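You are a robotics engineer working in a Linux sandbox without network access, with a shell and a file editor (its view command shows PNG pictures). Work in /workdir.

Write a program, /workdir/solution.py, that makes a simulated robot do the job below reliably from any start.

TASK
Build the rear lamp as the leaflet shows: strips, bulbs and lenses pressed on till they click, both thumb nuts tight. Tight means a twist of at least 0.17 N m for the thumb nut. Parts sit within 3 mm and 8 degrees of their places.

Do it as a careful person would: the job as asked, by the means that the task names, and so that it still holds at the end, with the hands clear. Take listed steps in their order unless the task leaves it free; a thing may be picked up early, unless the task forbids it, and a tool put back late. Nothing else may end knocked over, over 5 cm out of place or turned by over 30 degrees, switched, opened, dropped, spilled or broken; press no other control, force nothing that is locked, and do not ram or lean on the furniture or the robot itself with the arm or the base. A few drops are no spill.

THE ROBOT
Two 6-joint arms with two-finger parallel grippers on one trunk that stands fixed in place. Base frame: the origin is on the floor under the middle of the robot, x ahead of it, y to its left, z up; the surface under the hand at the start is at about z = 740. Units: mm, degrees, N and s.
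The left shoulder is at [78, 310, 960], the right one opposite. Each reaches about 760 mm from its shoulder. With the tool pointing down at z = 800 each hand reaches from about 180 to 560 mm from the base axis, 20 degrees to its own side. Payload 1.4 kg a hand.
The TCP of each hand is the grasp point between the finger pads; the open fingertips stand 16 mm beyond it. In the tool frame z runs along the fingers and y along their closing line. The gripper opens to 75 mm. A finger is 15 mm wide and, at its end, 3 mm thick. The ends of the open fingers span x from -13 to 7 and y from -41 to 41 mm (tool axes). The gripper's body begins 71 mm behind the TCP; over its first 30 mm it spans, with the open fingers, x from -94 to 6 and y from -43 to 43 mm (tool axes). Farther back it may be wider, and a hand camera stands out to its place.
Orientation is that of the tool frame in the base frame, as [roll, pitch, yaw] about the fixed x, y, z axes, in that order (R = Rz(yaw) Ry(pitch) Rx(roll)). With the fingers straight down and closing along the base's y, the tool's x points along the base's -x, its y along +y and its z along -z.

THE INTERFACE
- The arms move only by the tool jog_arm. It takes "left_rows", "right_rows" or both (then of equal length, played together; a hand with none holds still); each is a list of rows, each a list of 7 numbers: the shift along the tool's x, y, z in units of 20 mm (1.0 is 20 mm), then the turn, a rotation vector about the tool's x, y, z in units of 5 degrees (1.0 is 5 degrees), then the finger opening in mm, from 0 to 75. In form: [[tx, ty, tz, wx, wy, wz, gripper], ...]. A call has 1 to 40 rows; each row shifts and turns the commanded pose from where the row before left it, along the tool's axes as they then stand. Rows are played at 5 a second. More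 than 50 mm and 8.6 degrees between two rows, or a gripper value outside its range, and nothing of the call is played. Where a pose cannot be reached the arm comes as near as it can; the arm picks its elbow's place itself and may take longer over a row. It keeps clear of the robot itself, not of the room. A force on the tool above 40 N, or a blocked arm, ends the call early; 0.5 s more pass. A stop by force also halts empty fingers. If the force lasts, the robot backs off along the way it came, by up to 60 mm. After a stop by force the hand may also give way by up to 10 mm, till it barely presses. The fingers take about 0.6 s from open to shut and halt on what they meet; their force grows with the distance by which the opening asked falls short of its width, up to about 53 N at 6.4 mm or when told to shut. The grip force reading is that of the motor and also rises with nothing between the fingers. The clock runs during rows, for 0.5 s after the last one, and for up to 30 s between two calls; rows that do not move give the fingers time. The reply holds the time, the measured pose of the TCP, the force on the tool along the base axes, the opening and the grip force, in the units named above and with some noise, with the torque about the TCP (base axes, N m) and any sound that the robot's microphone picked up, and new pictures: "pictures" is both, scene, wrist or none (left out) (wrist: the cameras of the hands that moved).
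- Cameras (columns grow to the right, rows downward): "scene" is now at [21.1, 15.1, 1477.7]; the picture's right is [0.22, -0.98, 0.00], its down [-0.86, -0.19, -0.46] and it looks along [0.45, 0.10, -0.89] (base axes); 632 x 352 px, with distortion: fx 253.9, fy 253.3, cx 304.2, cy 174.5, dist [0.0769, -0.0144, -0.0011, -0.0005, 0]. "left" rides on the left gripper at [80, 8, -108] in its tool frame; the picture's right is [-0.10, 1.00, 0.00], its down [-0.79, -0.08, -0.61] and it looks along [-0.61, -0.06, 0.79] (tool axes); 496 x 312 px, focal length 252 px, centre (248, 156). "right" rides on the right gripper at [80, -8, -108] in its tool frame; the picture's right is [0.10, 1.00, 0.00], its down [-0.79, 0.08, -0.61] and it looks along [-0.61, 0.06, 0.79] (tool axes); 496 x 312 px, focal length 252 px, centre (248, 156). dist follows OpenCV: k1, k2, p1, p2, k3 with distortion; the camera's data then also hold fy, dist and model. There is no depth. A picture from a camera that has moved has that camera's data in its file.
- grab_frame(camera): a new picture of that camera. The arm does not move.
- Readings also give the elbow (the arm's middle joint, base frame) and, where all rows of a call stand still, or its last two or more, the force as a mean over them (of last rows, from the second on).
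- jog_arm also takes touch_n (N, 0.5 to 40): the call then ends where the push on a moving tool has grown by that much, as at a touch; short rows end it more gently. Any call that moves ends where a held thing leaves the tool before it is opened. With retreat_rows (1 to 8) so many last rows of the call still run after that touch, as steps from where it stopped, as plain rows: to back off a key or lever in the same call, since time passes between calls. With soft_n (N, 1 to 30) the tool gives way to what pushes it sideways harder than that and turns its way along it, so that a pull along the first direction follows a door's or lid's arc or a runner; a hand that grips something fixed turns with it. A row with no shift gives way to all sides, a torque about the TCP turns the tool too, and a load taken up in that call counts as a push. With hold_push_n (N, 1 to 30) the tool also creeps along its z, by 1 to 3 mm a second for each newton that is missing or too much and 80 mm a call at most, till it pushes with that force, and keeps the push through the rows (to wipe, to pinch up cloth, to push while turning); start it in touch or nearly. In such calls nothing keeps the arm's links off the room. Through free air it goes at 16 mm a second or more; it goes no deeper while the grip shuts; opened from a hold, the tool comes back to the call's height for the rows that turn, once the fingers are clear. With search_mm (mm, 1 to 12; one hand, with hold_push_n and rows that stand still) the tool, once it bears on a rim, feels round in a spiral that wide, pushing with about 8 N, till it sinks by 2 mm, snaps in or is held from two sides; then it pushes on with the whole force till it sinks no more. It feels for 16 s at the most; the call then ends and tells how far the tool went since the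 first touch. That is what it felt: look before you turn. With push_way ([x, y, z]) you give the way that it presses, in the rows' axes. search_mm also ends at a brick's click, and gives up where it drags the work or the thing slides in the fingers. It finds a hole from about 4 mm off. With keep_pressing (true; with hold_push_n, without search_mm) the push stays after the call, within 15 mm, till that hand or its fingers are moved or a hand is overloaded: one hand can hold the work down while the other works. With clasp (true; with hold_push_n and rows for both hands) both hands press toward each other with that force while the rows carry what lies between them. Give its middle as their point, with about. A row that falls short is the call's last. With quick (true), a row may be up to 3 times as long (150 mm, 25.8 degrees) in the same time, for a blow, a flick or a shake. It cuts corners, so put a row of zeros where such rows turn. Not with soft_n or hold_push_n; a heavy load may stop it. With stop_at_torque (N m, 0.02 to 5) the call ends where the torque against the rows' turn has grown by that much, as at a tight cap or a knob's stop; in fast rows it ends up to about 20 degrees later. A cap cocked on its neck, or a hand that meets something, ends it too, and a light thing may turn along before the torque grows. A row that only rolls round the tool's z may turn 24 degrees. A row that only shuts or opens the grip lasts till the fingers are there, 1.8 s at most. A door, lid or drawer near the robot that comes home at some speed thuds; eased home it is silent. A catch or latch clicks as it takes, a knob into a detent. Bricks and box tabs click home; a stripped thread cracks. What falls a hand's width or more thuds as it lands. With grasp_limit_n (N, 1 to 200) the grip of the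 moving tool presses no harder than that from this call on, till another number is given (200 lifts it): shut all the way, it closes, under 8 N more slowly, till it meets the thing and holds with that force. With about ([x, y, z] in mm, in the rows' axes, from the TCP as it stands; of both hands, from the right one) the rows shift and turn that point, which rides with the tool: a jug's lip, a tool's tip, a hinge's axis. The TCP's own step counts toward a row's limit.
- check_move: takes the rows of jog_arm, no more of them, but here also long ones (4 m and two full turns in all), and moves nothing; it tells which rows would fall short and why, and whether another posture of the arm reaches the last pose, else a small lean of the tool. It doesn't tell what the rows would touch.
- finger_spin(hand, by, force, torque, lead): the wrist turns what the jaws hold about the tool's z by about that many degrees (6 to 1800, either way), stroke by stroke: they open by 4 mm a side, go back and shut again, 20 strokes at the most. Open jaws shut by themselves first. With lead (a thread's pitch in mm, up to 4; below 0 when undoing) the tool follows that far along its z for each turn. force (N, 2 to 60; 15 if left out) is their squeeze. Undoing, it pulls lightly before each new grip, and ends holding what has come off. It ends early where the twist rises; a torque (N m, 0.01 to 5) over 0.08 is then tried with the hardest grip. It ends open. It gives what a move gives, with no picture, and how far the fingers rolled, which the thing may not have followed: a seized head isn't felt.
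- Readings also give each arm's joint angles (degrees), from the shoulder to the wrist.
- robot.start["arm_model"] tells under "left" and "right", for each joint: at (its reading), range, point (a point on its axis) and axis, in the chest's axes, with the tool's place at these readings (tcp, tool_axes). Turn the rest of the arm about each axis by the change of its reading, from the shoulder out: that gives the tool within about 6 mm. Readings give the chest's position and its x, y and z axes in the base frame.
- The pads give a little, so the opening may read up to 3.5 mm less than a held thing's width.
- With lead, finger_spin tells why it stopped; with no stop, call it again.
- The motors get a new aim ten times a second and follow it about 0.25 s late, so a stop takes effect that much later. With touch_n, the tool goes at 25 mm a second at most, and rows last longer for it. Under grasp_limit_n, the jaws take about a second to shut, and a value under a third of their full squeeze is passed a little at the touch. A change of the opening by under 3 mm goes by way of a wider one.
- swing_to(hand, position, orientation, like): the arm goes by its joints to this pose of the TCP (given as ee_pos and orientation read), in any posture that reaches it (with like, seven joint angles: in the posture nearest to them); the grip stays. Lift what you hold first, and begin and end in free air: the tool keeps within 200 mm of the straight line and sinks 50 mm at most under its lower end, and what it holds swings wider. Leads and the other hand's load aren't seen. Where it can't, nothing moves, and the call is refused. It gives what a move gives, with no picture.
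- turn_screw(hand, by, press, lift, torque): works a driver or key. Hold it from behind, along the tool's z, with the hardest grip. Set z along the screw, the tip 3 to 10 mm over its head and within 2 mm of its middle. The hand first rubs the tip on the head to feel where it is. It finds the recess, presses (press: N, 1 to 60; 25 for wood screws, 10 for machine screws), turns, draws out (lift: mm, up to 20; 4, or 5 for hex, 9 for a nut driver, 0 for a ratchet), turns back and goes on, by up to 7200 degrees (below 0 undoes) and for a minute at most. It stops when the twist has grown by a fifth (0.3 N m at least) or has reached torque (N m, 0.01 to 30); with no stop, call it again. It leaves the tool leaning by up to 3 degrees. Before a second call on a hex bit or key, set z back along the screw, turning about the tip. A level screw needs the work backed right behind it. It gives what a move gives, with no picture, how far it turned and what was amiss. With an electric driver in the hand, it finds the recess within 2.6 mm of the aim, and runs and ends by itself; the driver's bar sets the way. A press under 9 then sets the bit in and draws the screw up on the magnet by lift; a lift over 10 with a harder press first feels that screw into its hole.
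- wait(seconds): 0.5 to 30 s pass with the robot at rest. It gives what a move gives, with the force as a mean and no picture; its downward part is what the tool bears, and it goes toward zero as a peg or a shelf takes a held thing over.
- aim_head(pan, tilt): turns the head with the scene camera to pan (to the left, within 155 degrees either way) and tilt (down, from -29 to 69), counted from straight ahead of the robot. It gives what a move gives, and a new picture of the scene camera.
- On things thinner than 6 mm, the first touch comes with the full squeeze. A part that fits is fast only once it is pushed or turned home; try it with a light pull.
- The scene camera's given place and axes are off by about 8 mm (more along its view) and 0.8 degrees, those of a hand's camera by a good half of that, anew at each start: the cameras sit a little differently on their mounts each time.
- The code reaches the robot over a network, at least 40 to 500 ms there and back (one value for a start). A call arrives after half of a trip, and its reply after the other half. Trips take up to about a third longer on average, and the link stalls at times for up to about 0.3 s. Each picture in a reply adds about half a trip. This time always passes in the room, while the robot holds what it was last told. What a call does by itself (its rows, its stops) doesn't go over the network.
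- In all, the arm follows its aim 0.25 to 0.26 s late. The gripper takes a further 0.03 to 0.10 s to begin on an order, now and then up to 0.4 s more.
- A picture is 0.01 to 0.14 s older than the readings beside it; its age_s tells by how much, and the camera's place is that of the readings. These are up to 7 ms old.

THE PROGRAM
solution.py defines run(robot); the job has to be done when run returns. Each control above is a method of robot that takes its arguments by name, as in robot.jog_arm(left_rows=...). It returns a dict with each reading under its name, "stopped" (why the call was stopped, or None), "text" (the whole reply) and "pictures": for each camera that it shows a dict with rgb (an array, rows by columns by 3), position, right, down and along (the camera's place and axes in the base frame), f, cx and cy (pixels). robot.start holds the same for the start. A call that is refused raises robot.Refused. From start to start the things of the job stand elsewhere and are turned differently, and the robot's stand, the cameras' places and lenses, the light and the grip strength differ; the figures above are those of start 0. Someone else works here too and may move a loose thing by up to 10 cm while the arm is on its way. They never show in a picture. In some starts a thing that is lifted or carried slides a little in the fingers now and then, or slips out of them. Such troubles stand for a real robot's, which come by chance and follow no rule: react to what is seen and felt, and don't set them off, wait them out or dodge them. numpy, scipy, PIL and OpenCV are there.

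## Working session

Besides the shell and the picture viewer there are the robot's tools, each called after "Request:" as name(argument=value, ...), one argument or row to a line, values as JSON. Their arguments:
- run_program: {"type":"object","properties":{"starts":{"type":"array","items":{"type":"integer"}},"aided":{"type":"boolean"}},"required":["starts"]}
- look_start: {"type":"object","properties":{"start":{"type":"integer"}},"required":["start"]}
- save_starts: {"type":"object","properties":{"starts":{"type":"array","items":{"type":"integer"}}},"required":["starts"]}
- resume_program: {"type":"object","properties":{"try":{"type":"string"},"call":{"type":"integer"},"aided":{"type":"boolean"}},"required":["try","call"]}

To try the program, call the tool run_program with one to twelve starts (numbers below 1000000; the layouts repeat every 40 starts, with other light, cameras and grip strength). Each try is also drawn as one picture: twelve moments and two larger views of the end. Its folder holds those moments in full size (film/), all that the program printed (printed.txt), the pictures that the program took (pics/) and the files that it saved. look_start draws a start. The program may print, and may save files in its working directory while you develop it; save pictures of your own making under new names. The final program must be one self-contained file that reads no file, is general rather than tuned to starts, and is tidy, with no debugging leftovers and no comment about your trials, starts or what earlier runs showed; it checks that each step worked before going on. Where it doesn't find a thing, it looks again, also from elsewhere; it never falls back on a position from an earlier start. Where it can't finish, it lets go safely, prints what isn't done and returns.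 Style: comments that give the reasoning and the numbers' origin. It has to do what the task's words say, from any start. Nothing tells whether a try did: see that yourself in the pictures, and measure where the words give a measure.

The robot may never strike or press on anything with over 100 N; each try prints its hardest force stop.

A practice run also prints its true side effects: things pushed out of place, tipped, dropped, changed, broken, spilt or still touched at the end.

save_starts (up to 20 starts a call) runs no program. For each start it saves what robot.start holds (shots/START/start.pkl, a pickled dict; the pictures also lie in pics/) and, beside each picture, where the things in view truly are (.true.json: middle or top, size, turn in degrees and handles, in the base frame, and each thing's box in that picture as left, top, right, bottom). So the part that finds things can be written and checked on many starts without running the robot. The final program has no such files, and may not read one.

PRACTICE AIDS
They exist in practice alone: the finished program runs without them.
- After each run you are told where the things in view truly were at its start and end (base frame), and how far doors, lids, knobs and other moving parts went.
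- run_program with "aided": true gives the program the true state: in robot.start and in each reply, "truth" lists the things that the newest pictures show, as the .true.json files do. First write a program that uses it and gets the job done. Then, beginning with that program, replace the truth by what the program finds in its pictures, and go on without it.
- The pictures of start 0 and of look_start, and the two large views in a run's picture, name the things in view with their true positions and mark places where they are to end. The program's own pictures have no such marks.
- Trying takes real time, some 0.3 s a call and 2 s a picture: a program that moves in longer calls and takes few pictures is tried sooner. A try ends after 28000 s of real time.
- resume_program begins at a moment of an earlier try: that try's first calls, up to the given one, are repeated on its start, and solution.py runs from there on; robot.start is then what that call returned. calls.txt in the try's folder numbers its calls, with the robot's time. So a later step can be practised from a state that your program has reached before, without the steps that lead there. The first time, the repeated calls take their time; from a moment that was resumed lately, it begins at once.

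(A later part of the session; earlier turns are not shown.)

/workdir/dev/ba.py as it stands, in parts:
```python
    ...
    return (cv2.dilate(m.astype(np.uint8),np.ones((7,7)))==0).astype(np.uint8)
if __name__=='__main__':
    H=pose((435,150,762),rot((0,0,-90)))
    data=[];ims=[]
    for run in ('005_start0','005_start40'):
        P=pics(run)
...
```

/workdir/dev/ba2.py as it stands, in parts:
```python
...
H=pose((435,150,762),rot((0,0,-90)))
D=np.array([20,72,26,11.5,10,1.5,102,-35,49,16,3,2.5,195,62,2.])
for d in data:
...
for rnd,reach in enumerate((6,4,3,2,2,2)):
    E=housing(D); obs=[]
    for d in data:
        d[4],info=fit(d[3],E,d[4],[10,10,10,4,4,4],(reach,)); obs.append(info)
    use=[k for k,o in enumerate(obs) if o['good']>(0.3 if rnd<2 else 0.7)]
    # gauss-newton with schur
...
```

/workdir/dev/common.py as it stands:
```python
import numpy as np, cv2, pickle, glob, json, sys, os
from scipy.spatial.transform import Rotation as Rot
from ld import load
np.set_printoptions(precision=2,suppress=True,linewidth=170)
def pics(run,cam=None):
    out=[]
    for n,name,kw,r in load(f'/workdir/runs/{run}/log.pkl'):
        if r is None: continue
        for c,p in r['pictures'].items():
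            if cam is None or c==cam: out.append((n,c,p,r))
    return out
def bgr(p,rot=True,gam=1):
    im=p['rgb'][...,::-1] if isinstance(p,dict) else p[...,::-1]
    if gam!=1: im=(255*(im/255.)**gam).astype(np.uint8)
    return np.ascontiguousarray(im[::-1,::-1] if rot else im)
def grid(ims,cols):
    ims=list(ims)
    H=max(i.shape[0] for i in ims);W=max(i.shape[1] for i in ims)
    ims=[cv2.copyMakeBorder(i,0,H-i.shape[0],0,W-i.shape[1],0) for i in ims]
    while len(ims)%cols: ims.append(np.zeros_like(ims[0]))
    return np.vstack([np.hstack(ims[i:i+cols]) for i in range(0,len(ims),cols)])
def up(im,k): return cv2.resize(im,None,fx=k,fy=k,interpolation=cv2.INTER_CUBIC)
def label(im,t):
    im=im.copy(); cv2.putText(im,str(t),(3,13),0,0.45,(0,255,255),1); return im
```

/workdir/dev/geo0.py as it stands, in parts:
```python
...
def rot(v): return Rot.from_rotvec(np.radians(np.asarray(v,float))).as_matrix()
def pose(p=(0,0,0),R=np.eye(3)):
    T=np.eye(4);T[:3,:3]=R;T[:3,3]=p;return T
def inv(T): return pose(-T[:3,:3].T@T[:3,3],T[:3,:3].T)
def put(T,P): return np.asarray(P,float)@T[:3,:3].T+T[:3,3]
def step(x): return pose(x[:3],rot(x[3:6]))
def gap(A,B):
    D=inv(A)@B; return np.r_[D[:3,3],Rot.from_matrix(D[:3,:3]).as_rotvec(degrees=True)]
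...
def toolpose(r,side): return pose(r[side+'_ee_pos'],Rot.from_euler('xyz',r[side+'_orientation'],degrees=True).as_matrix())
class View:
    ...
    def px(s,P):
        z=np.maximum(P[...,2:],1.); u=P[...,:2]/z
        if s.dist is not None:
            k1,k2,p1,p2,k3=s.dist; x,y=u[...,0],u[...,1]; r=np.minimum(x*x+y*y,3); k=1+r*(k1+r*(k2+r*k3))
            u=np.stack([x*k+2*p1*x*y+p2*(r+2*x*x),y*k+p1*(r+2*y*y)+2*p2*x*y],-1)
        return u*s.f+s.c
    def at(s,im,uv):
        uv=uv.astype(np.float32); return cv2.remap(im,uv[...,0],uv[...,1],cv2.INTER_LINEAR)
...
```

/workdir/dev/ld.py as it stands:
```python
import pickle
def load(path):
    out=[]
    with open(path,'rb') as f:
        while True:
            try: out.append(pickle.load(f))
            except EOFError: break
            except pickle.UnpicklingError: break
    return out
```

View /workdir/v/a.png

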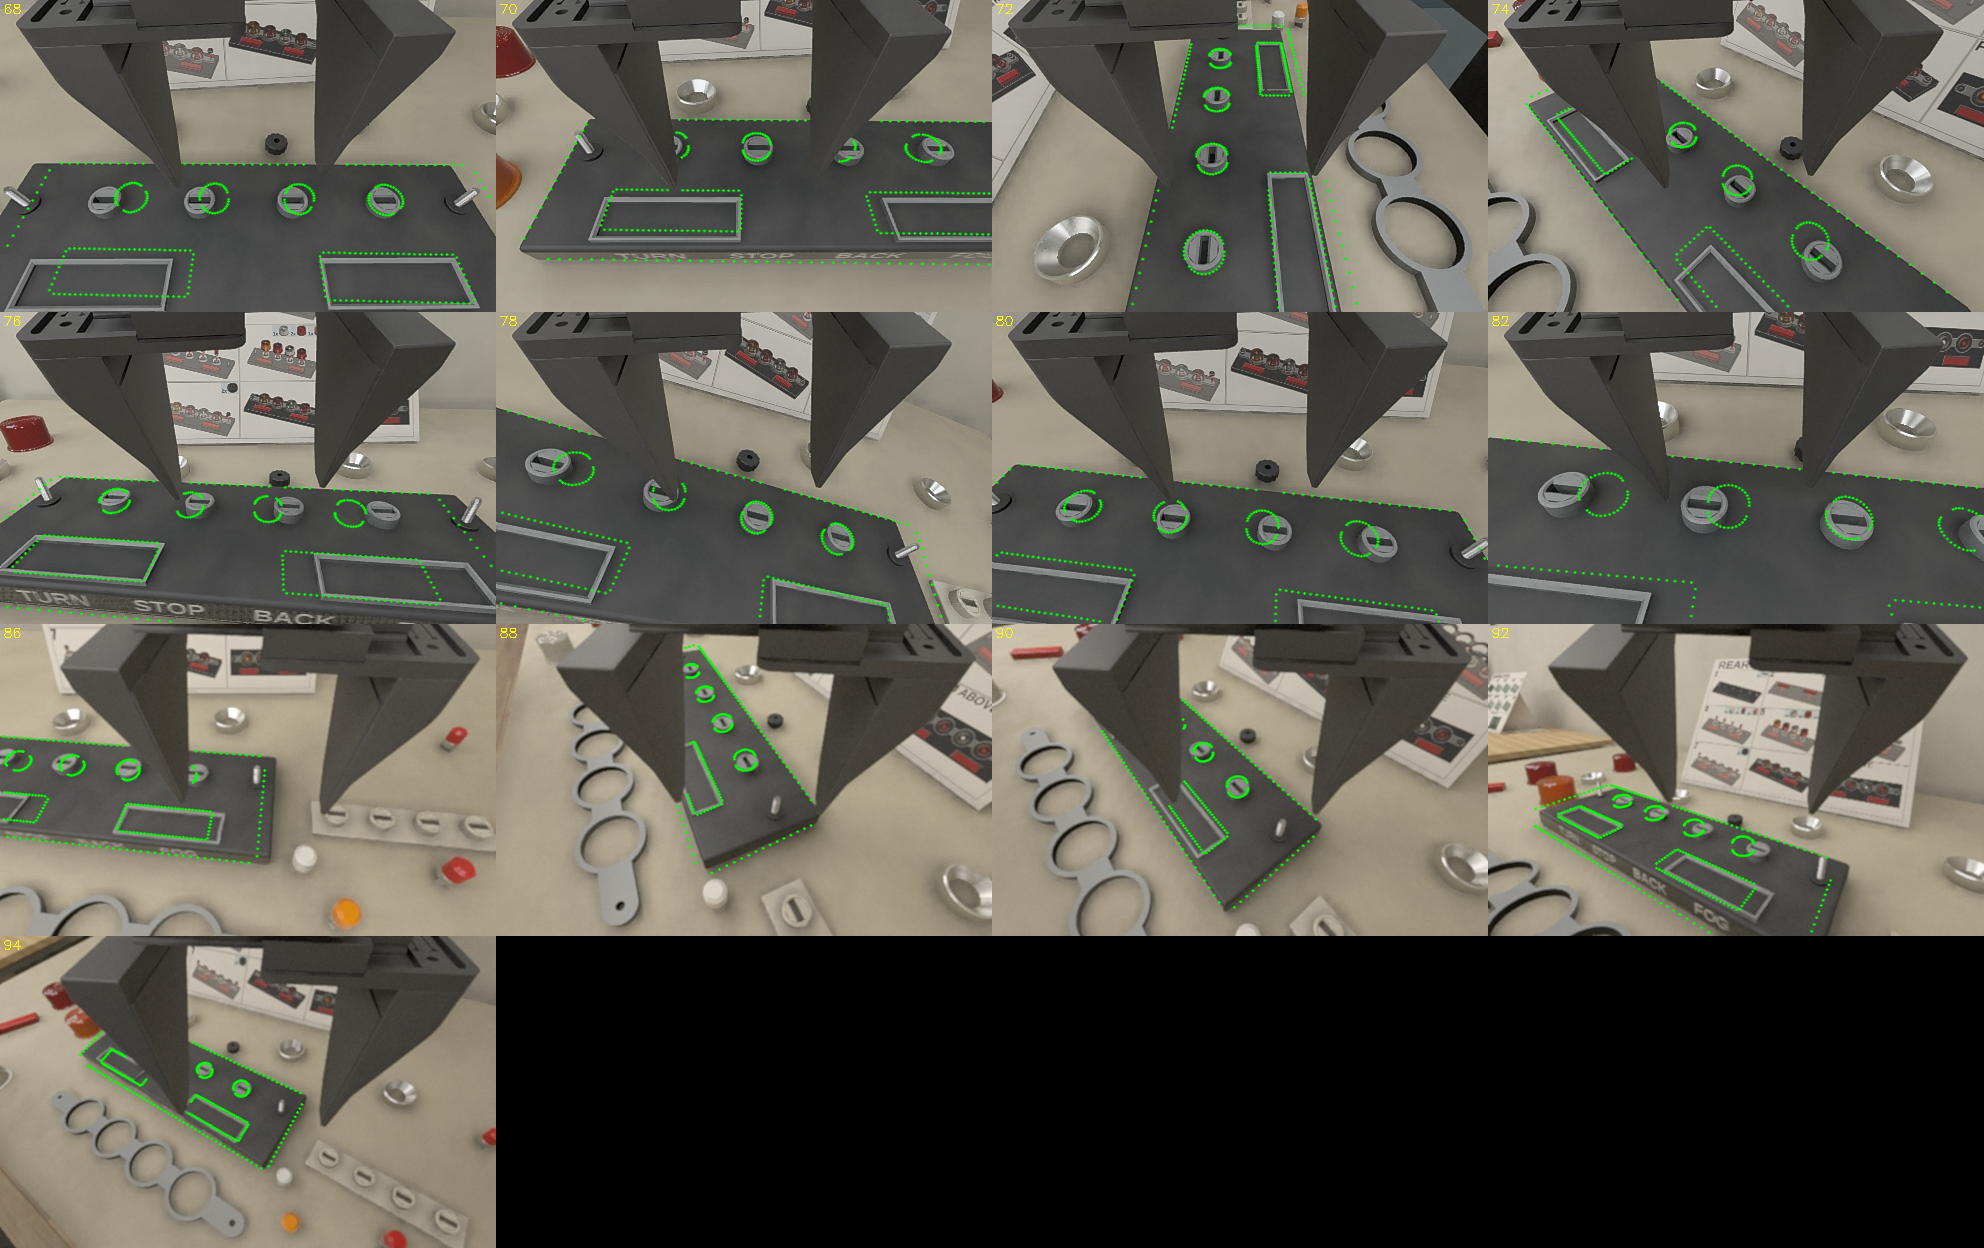

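```bash
cd /workdir/dev; export OMP_NUM_THREADS=1 OPENBLAS_NUM_THREADS=1; sed -i 's/D=np.array(\[20,72,26,11.5,10,1.5,102,-35,49,16,3,2.5,195,62,2.\])/D=np.array([20,75,20,12,10,1.5,102,-41,49,16,3,2.5,195,62,2.])/; s/^free=.*/free=[0,1,2,3,6,7,8,9,13]/; s/    E=housing(D); obs=\[\]/    E=housing(D); obs=[]\n    if rnd==2: free=[0,1,2,3,4,5,6,7,8,9,10,13,14]/; s/(0.3 if rnd<2 else 0.7)/np.median([o["good"] for o in obs])*0.9/' ba2.py; time python3 ba2.py
```

```text
46 0.6959386600517429 0.37280792259759477 {'top': 22.77, 'pitch': 74.78, 'sv': 18.49, 'sr': 11.75, 'sh': 10.0, 'sch': 1.5, 'fu': 101.31, 'fv': -41.11, 'fl': 48.77, 'fw': 15.77, 'fh': 3.0, 'fin': 2.5, 'hl': 195.0, 'hw': 61.37, 'bev': 2.0}
50 0.7891443759597229 0.2366674412480561 {'top': 23.11, 'pitch': 74.6, 'sv': 18.05, 'sr': 12.05, 'sh': 10.0, 'sch': 1.5, 'fu': 101.09, 'fv': -41.22, 'fl': 48.69, 'fw': 15.73, 'fh': 3.0, 'fin': 2.5, 'hl': 195.0, 'hw': 61.47, 'bev': 2.0}
38 0.8750433837460567 0.1781988310664655 {'top': 22.85, 'pitch': 74.36, 'sv': 17.66, 'sr': 11.95, 'sh': 10.6, 'sch': 1.58, 'fu': 100.77, 'fv': -41.35, 'fl': 48.48, 'fw': 15.6, 'fh': 3.28, 'fin': 2.5, 'hl': 195.0, 'hw': 61.72, 'bev': 2.42}
39 0.8707172237241341 0.14040457794367395 {'top': 22.78, 'pitch': 74.31, 'sv': 17.65, 'sr': 11.94, 'sh': 10.66, 'sch': 1.6, 'fu': 100.68, 'fv': -41.32, 'fl': 48.47, 'fw': 15.59, 'fh': 3.32, 'fin': 2.5, 'hl': 195.0, 'hw': 61.72, 'bev': 2.49}
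39 0.865241058163815 0.1338995061457356 {'top': 22.72, 'pitch': 74.3, 'sv': 17.65, 'sr': 11.94, 'sh': 10.68, 'sch': 1.6, 'fu': 100.67, 'fv': -41.3, 'fl': 48.48, 'fw': 15.59, 'fh': 3.33, 'fin': 2.5, 'hl': 195.0, 'hw': 61.72, 'bev': 2.51}
39 0.8637431985918079 0.1321840754428154 {'top': 22.7, 'pitch': 74.3, 'sv': 17.66, 'sr': 11.94, 'sh': 10.68, 'sch': 1.59, 'fu': 100.67, 'fv': -41.29, 'fl': 48.48, 'fw': 15.59, 'fh': 3.34, 'fin': 2.5, 'hl': 195.0, 'hw': 61.71, 'bev': 2.5}
[np.float64(0.92), np.float64(0.77), np.float64(0.87), np.float64(0.95), np.float64(0.91), np.float64(0.94), np.float64(0.85), np.float64(0.91), np.float64(0.77), np.float64(0.86), np.float64(0.9), np.float64(0.74), np.float64(0.91), np.float64(0.97), np.float64(0.91), np.float64(0.8), np.float64(0.78), np.float64(0.78), np.float64(0.74), np.float64(0.79), np.float64(0.66), np.float64(0.61), np.float64(0.79), np.float64(0.69), np.float64(0.66), np.float64(0.77), np.float64(0.89), np.float64(0.88), np.float64(0.85), np.float64(0.95), np.float64(0.92), np.float64(0.9), np.float64(0.86), np.float64(0.87), np.float64(0.78), np.float64(0.87), np.float64(0.88), np.float64(0.74), np.float64(0.9), np.float64(0.97), np.float64(0.93), np.float64(0.8), np.float64(0.81), np.float64(0.83), np.float64(0.74), np.float64(0.74), np.float64(0.87), np.float64(0.68), np.float64(0.77), np.float64(0.63), np.float64(0.6), np.float64(0.74)]
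real	0m40.640s
user	0m45.754s
sys	0m3.390s
```

```bash
cd /workdir/dev; export OMP_NUM_THREADS=1 OPENBLAS_NUM_THREADS=1; cat > kin0.py <<'E'
from geo0 import *
PTS=np.array([[0,0,0],[20,0,0],[20,0,264],[265,0,324],[304.5,0,250],[265,0,214.7]],float); TCP=np.array([221,0,83.7])
def axes(side):
    s=1 if side=='left' else -1
    return np.array([[0,0,-s],[0,1,0],[0,1,0],[0,1,0],[s,0,0],[0,0,s]],float)
Q0=np.array([0,0,90,90,90,0.])
def fk(side,q,full=False):
    T=pose((60,300 if side=='left' else -300,960)); A=axes(side); Ps=[];As=[]
    for j in range(6):
        Ps.append(put(T,PTS[j]));As.append(T[:3,:3]@A[j])
        R=rot(A[j]*(q[j]-Q0[j])); T=T@pose(PTS[j]-R@PTS[j],R)
    T=T@pose(TCP,np.diag([-1.,1,-1]))
    return (T,np.array(Ps),np.array(As)) if full else T
def joints(r,side): return np.delete(np.array(r[side+'_joint angles']),2)
E
python3 - <<'E'
from ba import *
from kin0 import *
D,data,good=pickle.load(open('ba2.pkl','rb'))
k=74/D[1]
H=pose((435,150,740+22.3),rot((0,0,-90)))
for d,g in zip(data,good):
    run,n,side,v,M,r=d
    M=M.copy(); M[:3,3]*=k
    Tc=H@inv(M); Tt=toolpose(r,side); X=inv(Tt)@v.T
    Ttrue=Tc@inv(X)
    q=joints(r,side)
    print(run[-2:],n,side[0],q,'fk-read',np.abs(gap(fk(side,q),Tt)).max().round(1),'dp',(Ttrue[:3,3]-Tt[:3,3]).round(1),'dr',Rot.from_matrix(Ttrue[:3,:3]@Tt[:3,:3].T).as_rotvec(degrees=True).round(1))
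    if n in (68,85): print(X)
E
```

```text
t0 68 l [19.6 42.7 75.1 62.  89.7 19.4] fk-read 0.4 dp [  1.   -0.3 -10.2] dr [-0.9 -1.1  5.2]
[[  -0.1    -0.79   -0.61   79.13]
 [   1.     -0.08   -0.06    8.01]
 [  -0.     -0.61    0.79 -108.1 ]
 [   0.      0.      0.      1.  ]]
t0 69 l [27.4 41.5 82.4 56.  89.7 27.1] fk-read 0.5 dp [  0.3  -1.4 -10.8] dr [-0.7 -0.9  5.1]
t0 70 l [14.6 34.1 95.2 50.7 89.8 14.5] fk-read 0.2 dp [  0.7  -0.5 -10.3] dr [-0.9 -1.2  5.3]
t0 71 l [ 15.2  37.1  89.9  53.   90.  -44.7] fk-read 0.3 dp [ -3.5  -1.4 -11.1] dr [-1.1 -1.6  5.2]
t0 72 l [ 17.   33.2  96.6  50.4  90.1 -72.9] fk-read 0.4 dp [ -5.   -0.2 -10.5] dr [-1.1 -1.3  5.3]
t0 73 l [ 36.3  49.   69.   61.8  89.9 -53.9] fk-read 0.3 dp [ -5.   -1.1 -11.4] dr [-1.  -0.8  5.1]
t0 74 l [22.6 42.5 78.3 59.3 90.1 67.5] fk-read 0.3 dp [  1.    1.9 -10.2] dr [-0.7 -1.2  5. ]
t0 75 l [17.8 63.8 44.3 88.1 84.  23. ] fk-read 0.4 dp [  0.1  -1.5 -12.7] dr [ 0.6 -1.6  5. ]
t0 76 l [ 27.4  20.7 113.8  26.6 102.6  30.7] fk-read 0.4 dp [ 2.6  0.6 -7.8] dr [-2.7 -1.3  4.5]
t0 77 l [ 27.   52.7  62.2  74.3 108.7  34.2] fk-read 0.4 dp [  1.7   1.4 -12.1] dr [-1.1 -2.8  5.1]
t0 78 l [13.6 35.6 92.3 43.3 73.1 20.3] fk-read 0.6 dp [ 1.4 -0.4 -7.7] dr [-1.   0.5  4.9]
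t0 79 l [20.1 41.  63.6 87.7 81.8 24.9] fk-read 0.1 dp [  0.1  -1.4 -12.2] dr [ 0.4 -1.3  5.2]
t0 80 l [20.1 40.2 81.4 52.5 90.5 26.2] fk-read 0.3 dp [ 1.5 -0.  -9.3] dr [-1.3 -0.8  5. ]
t0 81 l [ 3.9 40.3 90.5 43.6 89.2 10.2] fk-read 0.6 dp [ 2.1  1.4 -8.5] dr [-1.3 -1.   5.2]
t0 82 l [15.3 47.  82.2 44.9 89.9 21.3] fk-read 0.2 dp [ 1.8 -0.  -8.6] dr [-1.3 -0.7  5. ]
t0 85 r [39.5 62.9 28.3 88.9 89.9 39.3] fk-read 0.3 dp [-0.2  4.7 -7. ] dr [ 0.4 -3.1  0.7]
[[   0.1    -0.79   -0.61   79.7 ]
 [   1.      0.08    0.06   -8.62]
 [  -0.     -0.61    0.79 -106.62]
 [   0.      0.      0.      1.  ]]
t0 86 r [37.5 40.9 73.4 65.4 89.9 37.5] fk-read 0.3 dp [ -1.3   5.5 -10.1] dr [ 0.3 -3.3  0.9]
t0 87 r [31.9 34.7 83.6 61.5 89.9 32. ] fk-read 0.2 dp [-0.4  3.1 -7.5] dr [ 0.2 -2.9  0.6]
t0 88 r [ 37.1  45.4  65.4  68.9  90.  -22.9] fk-read 0.2 dp [-4.4  4.6 -6.6] dr [ 0.4 -2.9  0.5]
t0 89 r [ 39.5  42.2  71.4  66.7  90.  -50.4] fk-read 0.4 dp [-5.2  3.7 -7.3] dr [ 0.4 -2.6  0.5]
t0 90 r [38.7 51.1 53.  75.3 90.  -6.5] fk-read 0.4 dp [-1.9  3.6 -1.3] dr [ 0.4 -1.   0.8]
t0 91 r [36.4 59.6 39.2 87.7 86.9  8.9] fk-read 0.3 dp [8.4 7.5 4.8] dr [-1.6  2.7  0.7]
t0 92 r [ 47.5  18.2 110.3  19.8  99.2  18.5] fk-read 0.5 dp [-2.   5.6 -5.5] dr [ 0.2 -2.9  0.7]
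t0 93 r [29.9 36.7 79.5 49.4 68.9  3.6] fk-read 0.3 dp [-2.7  5.  -6.4] dr [ 0.2 -3.4  0.4]
t0 94 r [36.5 37.4 59.  87.8 85.   9. ] fk-read 0.3 dp [-5.6  7.7 -8.4] dr [ 0.2 -3.1  0.2]
t0 95 r [30.6 44.5 71.3 48.8 86.7  4.5] fk-read 0.5 dp [-1.3  5.  -4.8] dr [ 0.2 -2.6  0.7]
40 68 l [19.7 42.8 75.4 61.7 89.8 19.6] fk-read 0.3 dp [ 2.3 -1.8  3.8] dr [-0.9 -1.3  5.3]
[[  -0.1    -0.79   -0.61   80.62]
 [   1.     -0.08   -0.06    8.88]
 [  -0.     -0.61    0.79 -107.53]
 [   0.      0.      0.      1.  ]]
40 69 l [27.5 41.7 82.4 56.2 89.8 27.1] fk-read 0.4 dp [ 2.1 -1.7  2.8] dr [-0.8 -1.3  5.4]
40 70 l [14.8 34.6 94.5 51.1 89.9 14.8] fk-read 0.1 dp [ 2.4 -1.1  3.6] dr [-0.8 -1.5  5.5]
40 71 l [ 15.   37.1  90.1  52.9  90.  -44.9] fk-read 0.3 dp [-2.5 -3.5  2.4] dr [-1.2 -2.   5.2]
40 72 l [ 16.9  33.5  96.   51.   90.  -72.7] fk-read 0.2 dp [-4.5 -0.5  3. ] dr [-1.1 -1.7  5.5]
40 73 l [ 35.7  48.8  69.7  61.5  89.7 -54.2] fk-read 0.4 dp [-4.3 -2.2  2.2] dr [-1.2 -1.2  5.2]
40 74 l [22.7 42.7 78.3 59.3 90.1 67.5] fk-read 0.6 dp [3.2 1.5 2.9] dr [-0.8 -1.8  5.3]
40 75 l [17.8 63.8 44.6 87.9 84.  22.8] fk-read 0.3 dp [ 6.3 -1.7  0.5] dr [ 0.7 -1.7  5.3]
40 76 l [ 27.5  20.6 113.8  26.7 102.7  30.8] fk-read 0.5 dp [-1.  -1.7  4.6] dr [-2.8 -1.5  4.8]
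40 77 l [ 26.9  52.2  63.3  73.7 108.8  34.3] fk-read 0.1 dp [ 2.9 -5.1  0.4] dr [-1.1 -3.4  5.2]
40 78 l [13.5 35.4 92.6 42.9 73.  20.2] fk-read 0.4 dp [2.1 3.1 5.3] dr [-1.1  0.3  5.1]
40 79 l [20.3 40.9 64.1 87.6 82.  24.9] fk-read 0.2 dp [ 4.9 -1.4  0.7] dr [ 0.2 -1.5  5.5]
40 80 l [20.1 40.2 81.8 53.  90.7 26.1] fk-read 0.3 dp [ 1.9 -1.1  4.4] dr [-1.2 -1.3  5.3]
40 81 l [ 3.8 40.5 90.4 43.9 89.6 10. ] fk-read 0.3 dp [2.7 0.2 5.2] dr [-1.3 -1.3  5.3]
40 82 l [15.2 47.1 81.7 45.9 90.1 21. ] fk-read 0.5 dp [ 2.5 -0.6  4.7] dr [-1.3 -1.1  5.2]
40 85 r [39.7 62.2 29.7 87.8 90.1 39.5] fk-read 0.3 dp [ 7.1  3.3 -7.2] dr [-0.1 -2.1  0.3]
[[   0.1    -0.79   -0.61   79.58]
 [   1.      0.08    0.06   -7.01]
 [  -0.     -0.61    0.79 -106.54]
 [   0.      0.      0.      1.  ]]
40 86 r [37.6 41.2 72.9 65.7 90.  37.7] fk-read 0.2 dp [ 5.4  3.7 -7.7] dr [-0.2 -2.1  0.5]
40 87 r [32.  34.5 83.8 61.5 90.  32.1] fk-read 0.3 dp [ 6.4 -0.  -4.6] dr [-0.4 -1.5  0.2]
40 88 r [ 37.1  44.8  66.3  68.4  90.  -22.7] fk-read 0.4 dp [ 1.4  8.3 -7. ] dr [-0.1 -2.3  0.3]
40 89 r [ 39.6  41.9  71.9  66.3  90.  -50.3] fk-read 0.4 dp [  5.   10.  -15.4] dr [0.6 2.9 0.1]
40 90 r [38.9 51.4 52.6 75.7 90.  -6.3] fk-read 0.6 dp [ 3.9  7.3 -3.7] dr [-0.3 -0.6  0.5]
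40 91 r [36.7 59.3 39.7 87.2 87.2  8.2] fk-read 0.5 dp [10.7  6.9 -0.4] dr [-1.3  1.2  0.5]
40 92 r [ 47.4  18.3 110.8  18.9  98.7  17.3] fk-read 0.6 dp [ 4.   6.1 -0.5] dr [-0.2 -2.   0.2]
40 93 r [29.9 37.1 78.8 49.8 68.7  2.3] fk-read 0.4 dp [7.1 2.1 3.3] dr [-0.8  0.1 -0. ]
40 94 r [36.4 37.9 57.8 87.6 84.7  7.5] fk-read 0.5 dp [7.3 9.2 8.5] dr [-1.6  0.5 -0.3]
40 95 r [30.8 45.1 70.  48.7 86.3  3.9] fk-read 0.5 dp [ 4.7  7.9 -3.4] dr [-0.3 -2.3  0.3]
```

```bash
cd /workdir/dev; export OMP_NUM_THREADS=1 OPENBLAS_NUM_THREADS=1; cat > cal1.py <<'E'
from ba import *
from kin0 import *
D,data,good=pickle.load(open('ba2.pkl','rb'))
k=74/D[1]
H=pose((435,150,740+22.3),rot((0,0,-90)))
def grav(side,q):
    T,P,A=fk(side,q,True)
    C=[(P[1]+P[2])/2,(P[2]+P[3])/2,(P[3]+P[4])/2,P[5],put(T,(-35,0,-90))]; m=[1.3,1.0,.45,.4,.7]
    return np.array([sum(np.cross(C[i]-P[j],(0,0,-9.81e-3*m[i]))@A[j] for i in range(max(j-1,0),5)) for j in range(6)])
for run in ('005_start0','005_start40'):
    side='left'
    O=[]
    for d in data:
        if d[0]!=run or d[2]!=side: continue
        M=d[4].copy(); M[:3,3]*=k
        q=joints(d[5],side); Tt=toolpose(d[5],side)
        O.append((q,H@inv(M),d[3].T,grav(side,q),Tt))
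    X=np.mean([gap(inv(O[0][4])@O[0][2],inv(o[4])@o[2]) for o in O],0); X=inv(O[0][4])@O[0][2]@step(X)
    print('X scatter',np.std([gap(X,inv(o[4])@o[2]) for o in O],0))
    for sg in (1e-4,0.5):
        def res(x,pr=True):
            r=[]
            for q,Tc,Tr,g,Tt in O:
                Tm=step(x[18:24]*[1,1,1,0,0,1])@fk(side,q+x[:6]+x[6:12]*g)@inv(fk(side,q))@Tr@step(x[12:18])
                r.append(gap(Tc@inv(X),Tm@inv(X))/[.3,.3,.3,.1,.1,.1])
            r=np.array(r)
            return np.r_[r.ravel(),x[:6]/3,x[6:12]/sg,x[12:15]/6,x[15:18]/.5,x[18:]/.5] if pr else r*[.3,.3,.3,.1,.1,.1]
        s=least_squares(res,np.zeros(24),loss='soft_l1'); x=s.x
        print(run,'off',x[:6],'comp',x[6:12],'cam',x[12:18],x[18:]); print(res(x,False).std(0))
    print(res(x,False))
print(np.array([o[3] for o in O]))
E
python3 cal1.py
```

```text
X scatter [0.4  0.37 0.33 0.05 0.02 0.03]
005_start0 off [ 0.82 -0.17  1.03 -2.21 -0.56  4.83] comp [ 0. -0.  0.  0. -0.  0.] cam [ 0.68 -2.18  6.78 -0.08  0.16  0.04] [-0.    2.18 -0.22  0.    0.    1.1 ]
[0.43 0.52 0.47 0.12 0.26 0.1 ]
005_start0 off [ 0.81 -0.39 -0.34 -1.86 -0.52  4.76] comp [-0.    0.01  0.23  0.51  0.35  0.03] cam [ 0.57 -3.48  8.36 -0.07  0.14  0.02] [-0.01  1.63 -0.09  0.    0.    1.18]
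[0.41 0.47 0.46 0.12 0.2  0.09]
[[ 0.1  -0.23  0.47 -0.04  0.   -0.01]
 [-0.49  0.11 -0.45  0.31 -0.12 -0.03]
 [-0.09  0.13  0.1  -0.08 -0.1   0.08]
 [-0.08  0.37 -0.43  0.11  0.29  0.01]
 [-0.05 -0.05 -0.17 -0.02  0.06  0.1 ]
 [-0.25 -0.06 -0.56  0.05 -0.3  -0.04]
 [-0.98 -0.65 -0.27 -0.04  0.24 -0.21]
 [-0.21  0.92 -0.17  0.05  0.24 -0.03]
 [ 0.33 -0.2  -0.47 -0.09  0.27 -0.11]
 [ 0.04  0.61  0.24  0.06  0.01  0.11]
 [ 0.62 -1.14  0.61  0.01 -0.09  0.07]
 [ 0.01  0.1  -0.09  0.01  0.24  0.12]
 [ 0.09 -0.09  0.34  0.03 -0.03 -0.07]
 [ 0.81 -0.26  0.91 -0.26 -0.27  0.08]
 [ 0.13  0.28  0.7  -0.05 -0.29 -0.11]]
X scatter [0.56 0.27 0.22 0.03 0.04 0.04]
005_start40 off [ 0.69 -0.48  1.41 -2.65 -0.51  5.19] comp [ 0. -0.  0.  0.  0.  0.] cam [ 0.16  6.58 -3.85 -0.05  0.21  0.09] [ 0.01  2.84 -0.74  0.    0.    0.81]
[0.47 0.48 0.63 0.16 0.27 0.13]
005_start40 off [ 0.76 -0.17 -0.43 -2.43 -0.46  5.08] comp [-0.   -0.02  0.32  0.24  0.14  0.03] cam [ 0.05  5.83 -2.93 -0.06  0.19  0.07] [-0.    2.05 -0.31  0.    0.    0.99]
[0.45 0.53 0.59 0.15 0.25 0.12]
[[-0.24  0.19  0.84 -0.05 -0.11 -0.05]
 [-0.17 -0.6  -0.43  0.24 -0.04  0.01]
 [-0.02 -0.31  0.54 -0.06 -0.09  0.14]
 [ 0.79  0.91 -0.51  0.1   0.4  -0.17]
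 [-0.73  0.11 -0.26  0.02  0.06  0.14]
 [-0.2  -0.16 -0.91  0.05 -0.25 -0.17]
 [-0.53 -0.74 -1.01 -0.32  0.48 -0.12]
 [ 0.28  0.31  0.01  0.05  0.06  0.04]
 [ 0.3   0.2  -0.66  0.05  0.12 -0.16]
 [-0.35  0.94  0.14  0.08  0.17  0.13]
 [ 0.87 -1.15  0.55 -0.01 -0.13  0.1 ]
 [-0.21 -0.16 -0.03 -0.22  0.25  0.17]
 [ 0.02  0.09  0.57  0.1  -0.01 -0.06]
 [ 0.59 -0.01  0.92 -0.3  -0.43  0.07]
 [ 0.25  0.05  0.11 -0.07 -0.35 -0.11]]
[[ 0.   10.58  4.94  0.03  0.02 -0.  ]
 [ 0.   10.29  4.78  0.02  0.03 -0.  ]
 [ 0.    9.31  4.61  0.02  0.02 -0.  ]
 [ 0.    9.69  4.69  0.04 -0.04 -0.  ]
 [ 0.    9.2   4.62  0.05 -0.06 -0.  ]
 [ 0.   11.19  4.96  0.05 -0.05 -0.  ]
 [ 0.   10.52  4.9   0.06  0.06  0.  ]
 [ 0.   12.07  4.63 -0.43  0.09  0.  ]
 [ 0.    7.84  4.92  0.56 -0.11  0.  ]
 [ 0.   11.29  4.75 -0.22 -0.18  0.02]
 [ 0.    9.71  4.91  0.28  0.21 -0.02]
 [ 0.   10.18  4.75 -0.32  0.12 -0.  ]
 [ 0.   10.34  4.99  0.17  0.02 -0.  ]
 [ 0.   10.07  4.69  0.17  0.02 -0.  ]
 [ 0.   10.85  4.78  0.18  0.02 -0.  ]]
```

```bash
cd /workdir/dev; python3 -c "
from common import *
P=pics('005_start0','left')
Q=pics('005_start40','right')
ims=[up(bgr(P[i][2],gam=0.5)[0:230,0:480],1.6) for i in (1,3,5,6)]+[up(bgr(Q[i][2],gam=0.5)[0:230,16:496],1.6) for i in (1,5)]
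cv2.imwrite('../v/a.png',grid(ims,2))
print([(r['left_opening'],r['left_grip_force']) for n,c,p,r in P[:7]],[(r['right_opening'],r['right_grip_force']) for n,c,p,r in Q[:7]])
"
```

```text
[(75.0, 0.1), (75.0, 0.0), (60.0, 0.0), (45.0, 0.0), (30.0, 0.1), (15.0, 0.0), (0.0, 40.7)] [(75.0, 0.0), (75.0, 0.1), (60.0, 0.0), (45.0, 0.1), (30.0, 0.1), (15.0, 0.0), (0.0, 40.4)]
```

View /workdir/v/a.png

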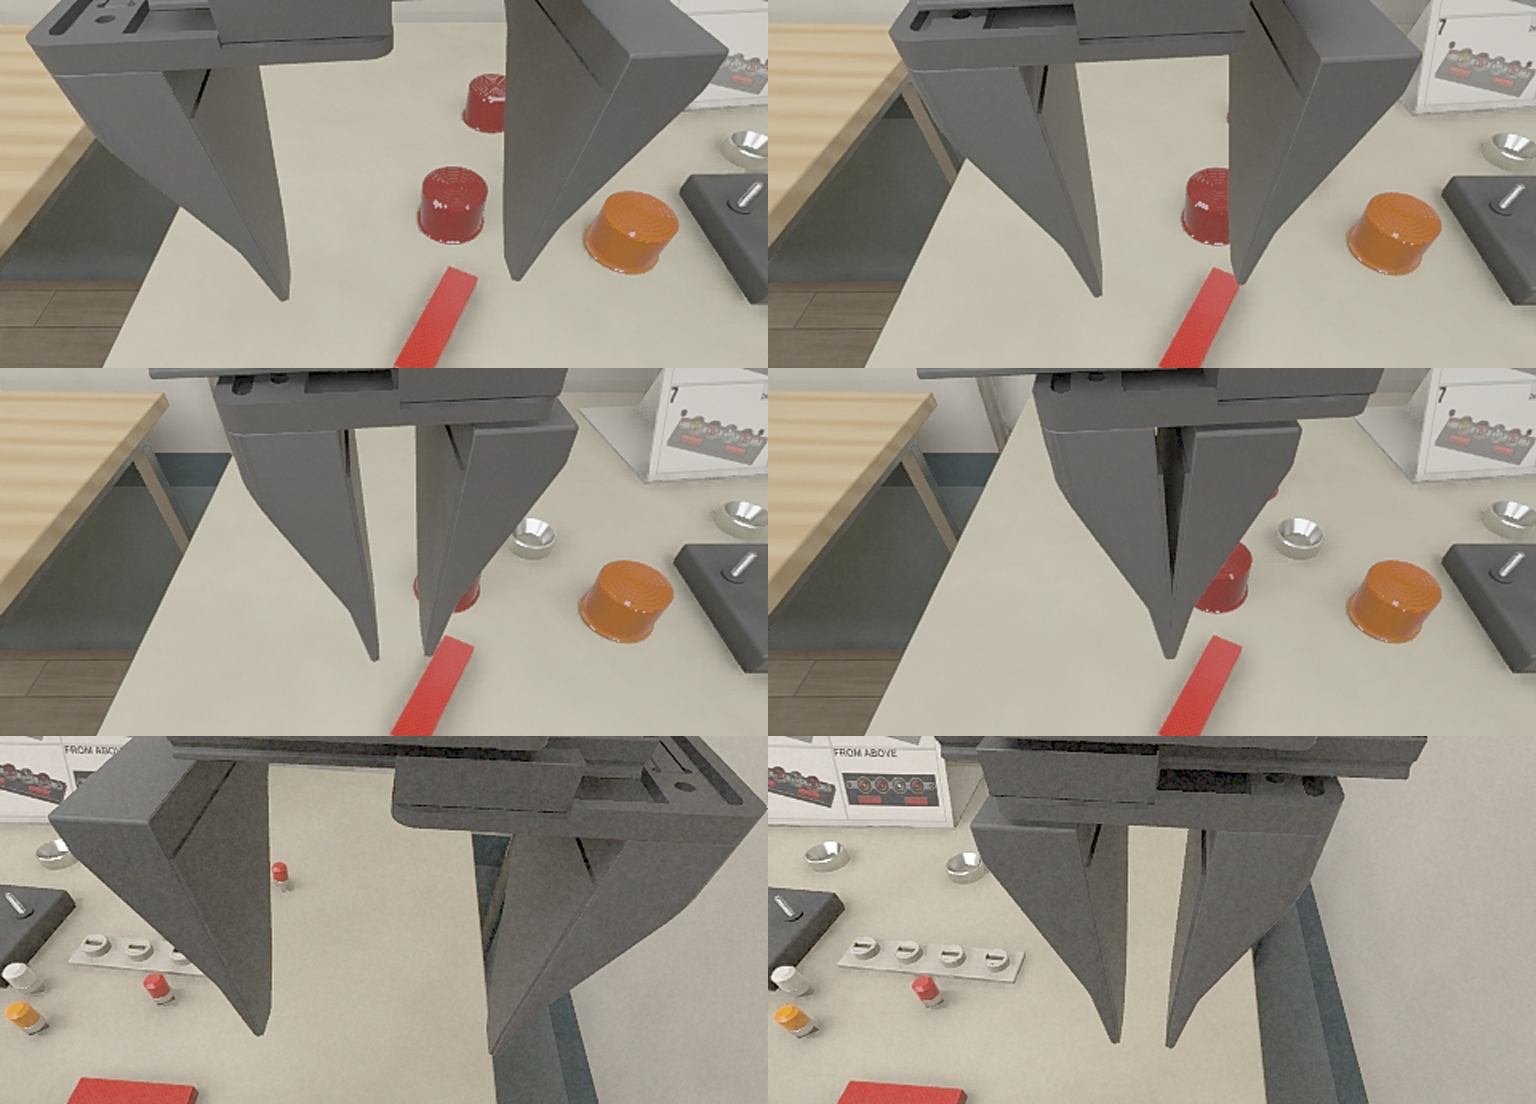

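```bash
cd /workdir/dev; export OMP_NUM_THREADS=1 OPENBLAS_NUM_THREADS=1; cat > ortho.py <<'E'
from common import *
from geo0 import *
def ortho(v,z,x0=-200,x1=1000,y0=-700,y1=1000,res=3):
    X,Y=np.meshgrid(np.arange(x1,x0,-res),np.arange(y1,y0,-res),indexing='ij')
    P=put(inv(v.T),np.stack([X,Y,0*X+z],-1)); uv=v.px(P); uv[P[...,2]<1]=-9
    im=v.at(v.rgb,uv)[...,::-1].astype(np.uint8).copy()
    for x in range(x0,x1,100): cv2.line(im,(0,int((x1-x)/res)),(8 if x else 9999,int((x1-x)/res)),(0,255,0),1); cv2.putText(im,str(x),(8,int((x1-x)/res)+4),0,.3,(0,255,0))
    for y in range(y0,y1,100): cv2.line(im,(int((y1-y)/res),0),(int((y1-y)/res),8 if y else 9999),(0,255,0),1); cv2.putText(im,str(y),(int((y1-y)/res)-8,18),0,.3,(0,255,0))
    return im
if __name__=='__main__':
    ims=[]
    for s,z in ((0,740),(28,740),(27,740),(39,740),(24,893),(29,0)):
        v=View(pickle.load(open(f'../shots/{s}/start.pkl','rb'))['pictures']['scene'])
        ims.append(label(ortho(v,z) if z else ortho(v,z,-400,2000,-1400,2000,6),f'{s} z={z}'))
    cv2.imwrite('../v/a.png',grid(ims,3))
E
python3 ortho.py; python3 - <<'E'
from common import *
from geo0 import *
for run in ('005_start0','005_start40'):
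  for side in ('left','right'):
    A=[];b=[]
    for n,c,p,r in pics(run,side):
        T=toolpose(r,side); A.append(np.c_[T[:3,:3],np.eye(3)]); b.append(p['position']-T[:3,3])
    A=np.vstack(A);b=np.concatenate(b); x=np.linalg.lstsq(A,b,rcond=None)[0]; print(x,(A@x-b).std())
    x=np.linalg.lstsq(A[:,:3],b,rcond=None)[0]; print(x,(A[:,:3]@x-b).std(), (A[:,:3]@x-b)[:21])
E
```

```text
[  79.75    7.88 -107.87    0.91    0.23   -0.01] 0.18173595347728366
[  78.98    8.13 -107.85] 0.31104342238219596 [ 0.11  0.06 -0.17 -0.51  0.17  0.08 -0.22  0.01  0.15 -0.16  0.03  0.17 -0.16 -0.17  0.17 -0.26 -0.17  0.17 -0.16 -0.17  0.17]
[  79.66   -7.81 -107.79    0.23   -0.63   -1.02] 0.1553653106309287
[  79.68   -8.45 -106.81] 0.25420063774150875 [-0.26 -0.26 -0.02 -0.4   0.04  0.3  -0.4   0.02 -0.28 -0.26  0.12 -0.   -0.46  0.12 -0.   -0.36  0.12 -0.1  -0.36  0.12 -0.1 ]
[  80.17    7.76 -107.26   -0.62    0.77    0.41] 0.1410240036774001
[  80.75    8.39 -107.67] 0.3198486451402802 [ 0.13 -0.19  0.08  0.1  -0.08 -0.03  0.07 -0.24 -0.1  -0.03 -0.04 -0.1  -0.03 -0.04 -0.1  -0.03  0.06 -0.1  -0.05 -0.18 -0.1 ]
[  79.62   -7.84 -108.39   -0.06    0.6    -1.63] 0.13814261018687
[  79.59   -7.37 -106.76] 0.2478217031756431 [ 0.02 -0.08  0.04  0.28 -0.08 -0.05  0.29  0.03 -0.2  -0.12 -0.17  0.04  0.17 -0.13  0.14  0.17 -0.13  0.14  0.17 -0.13  0.14]
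```

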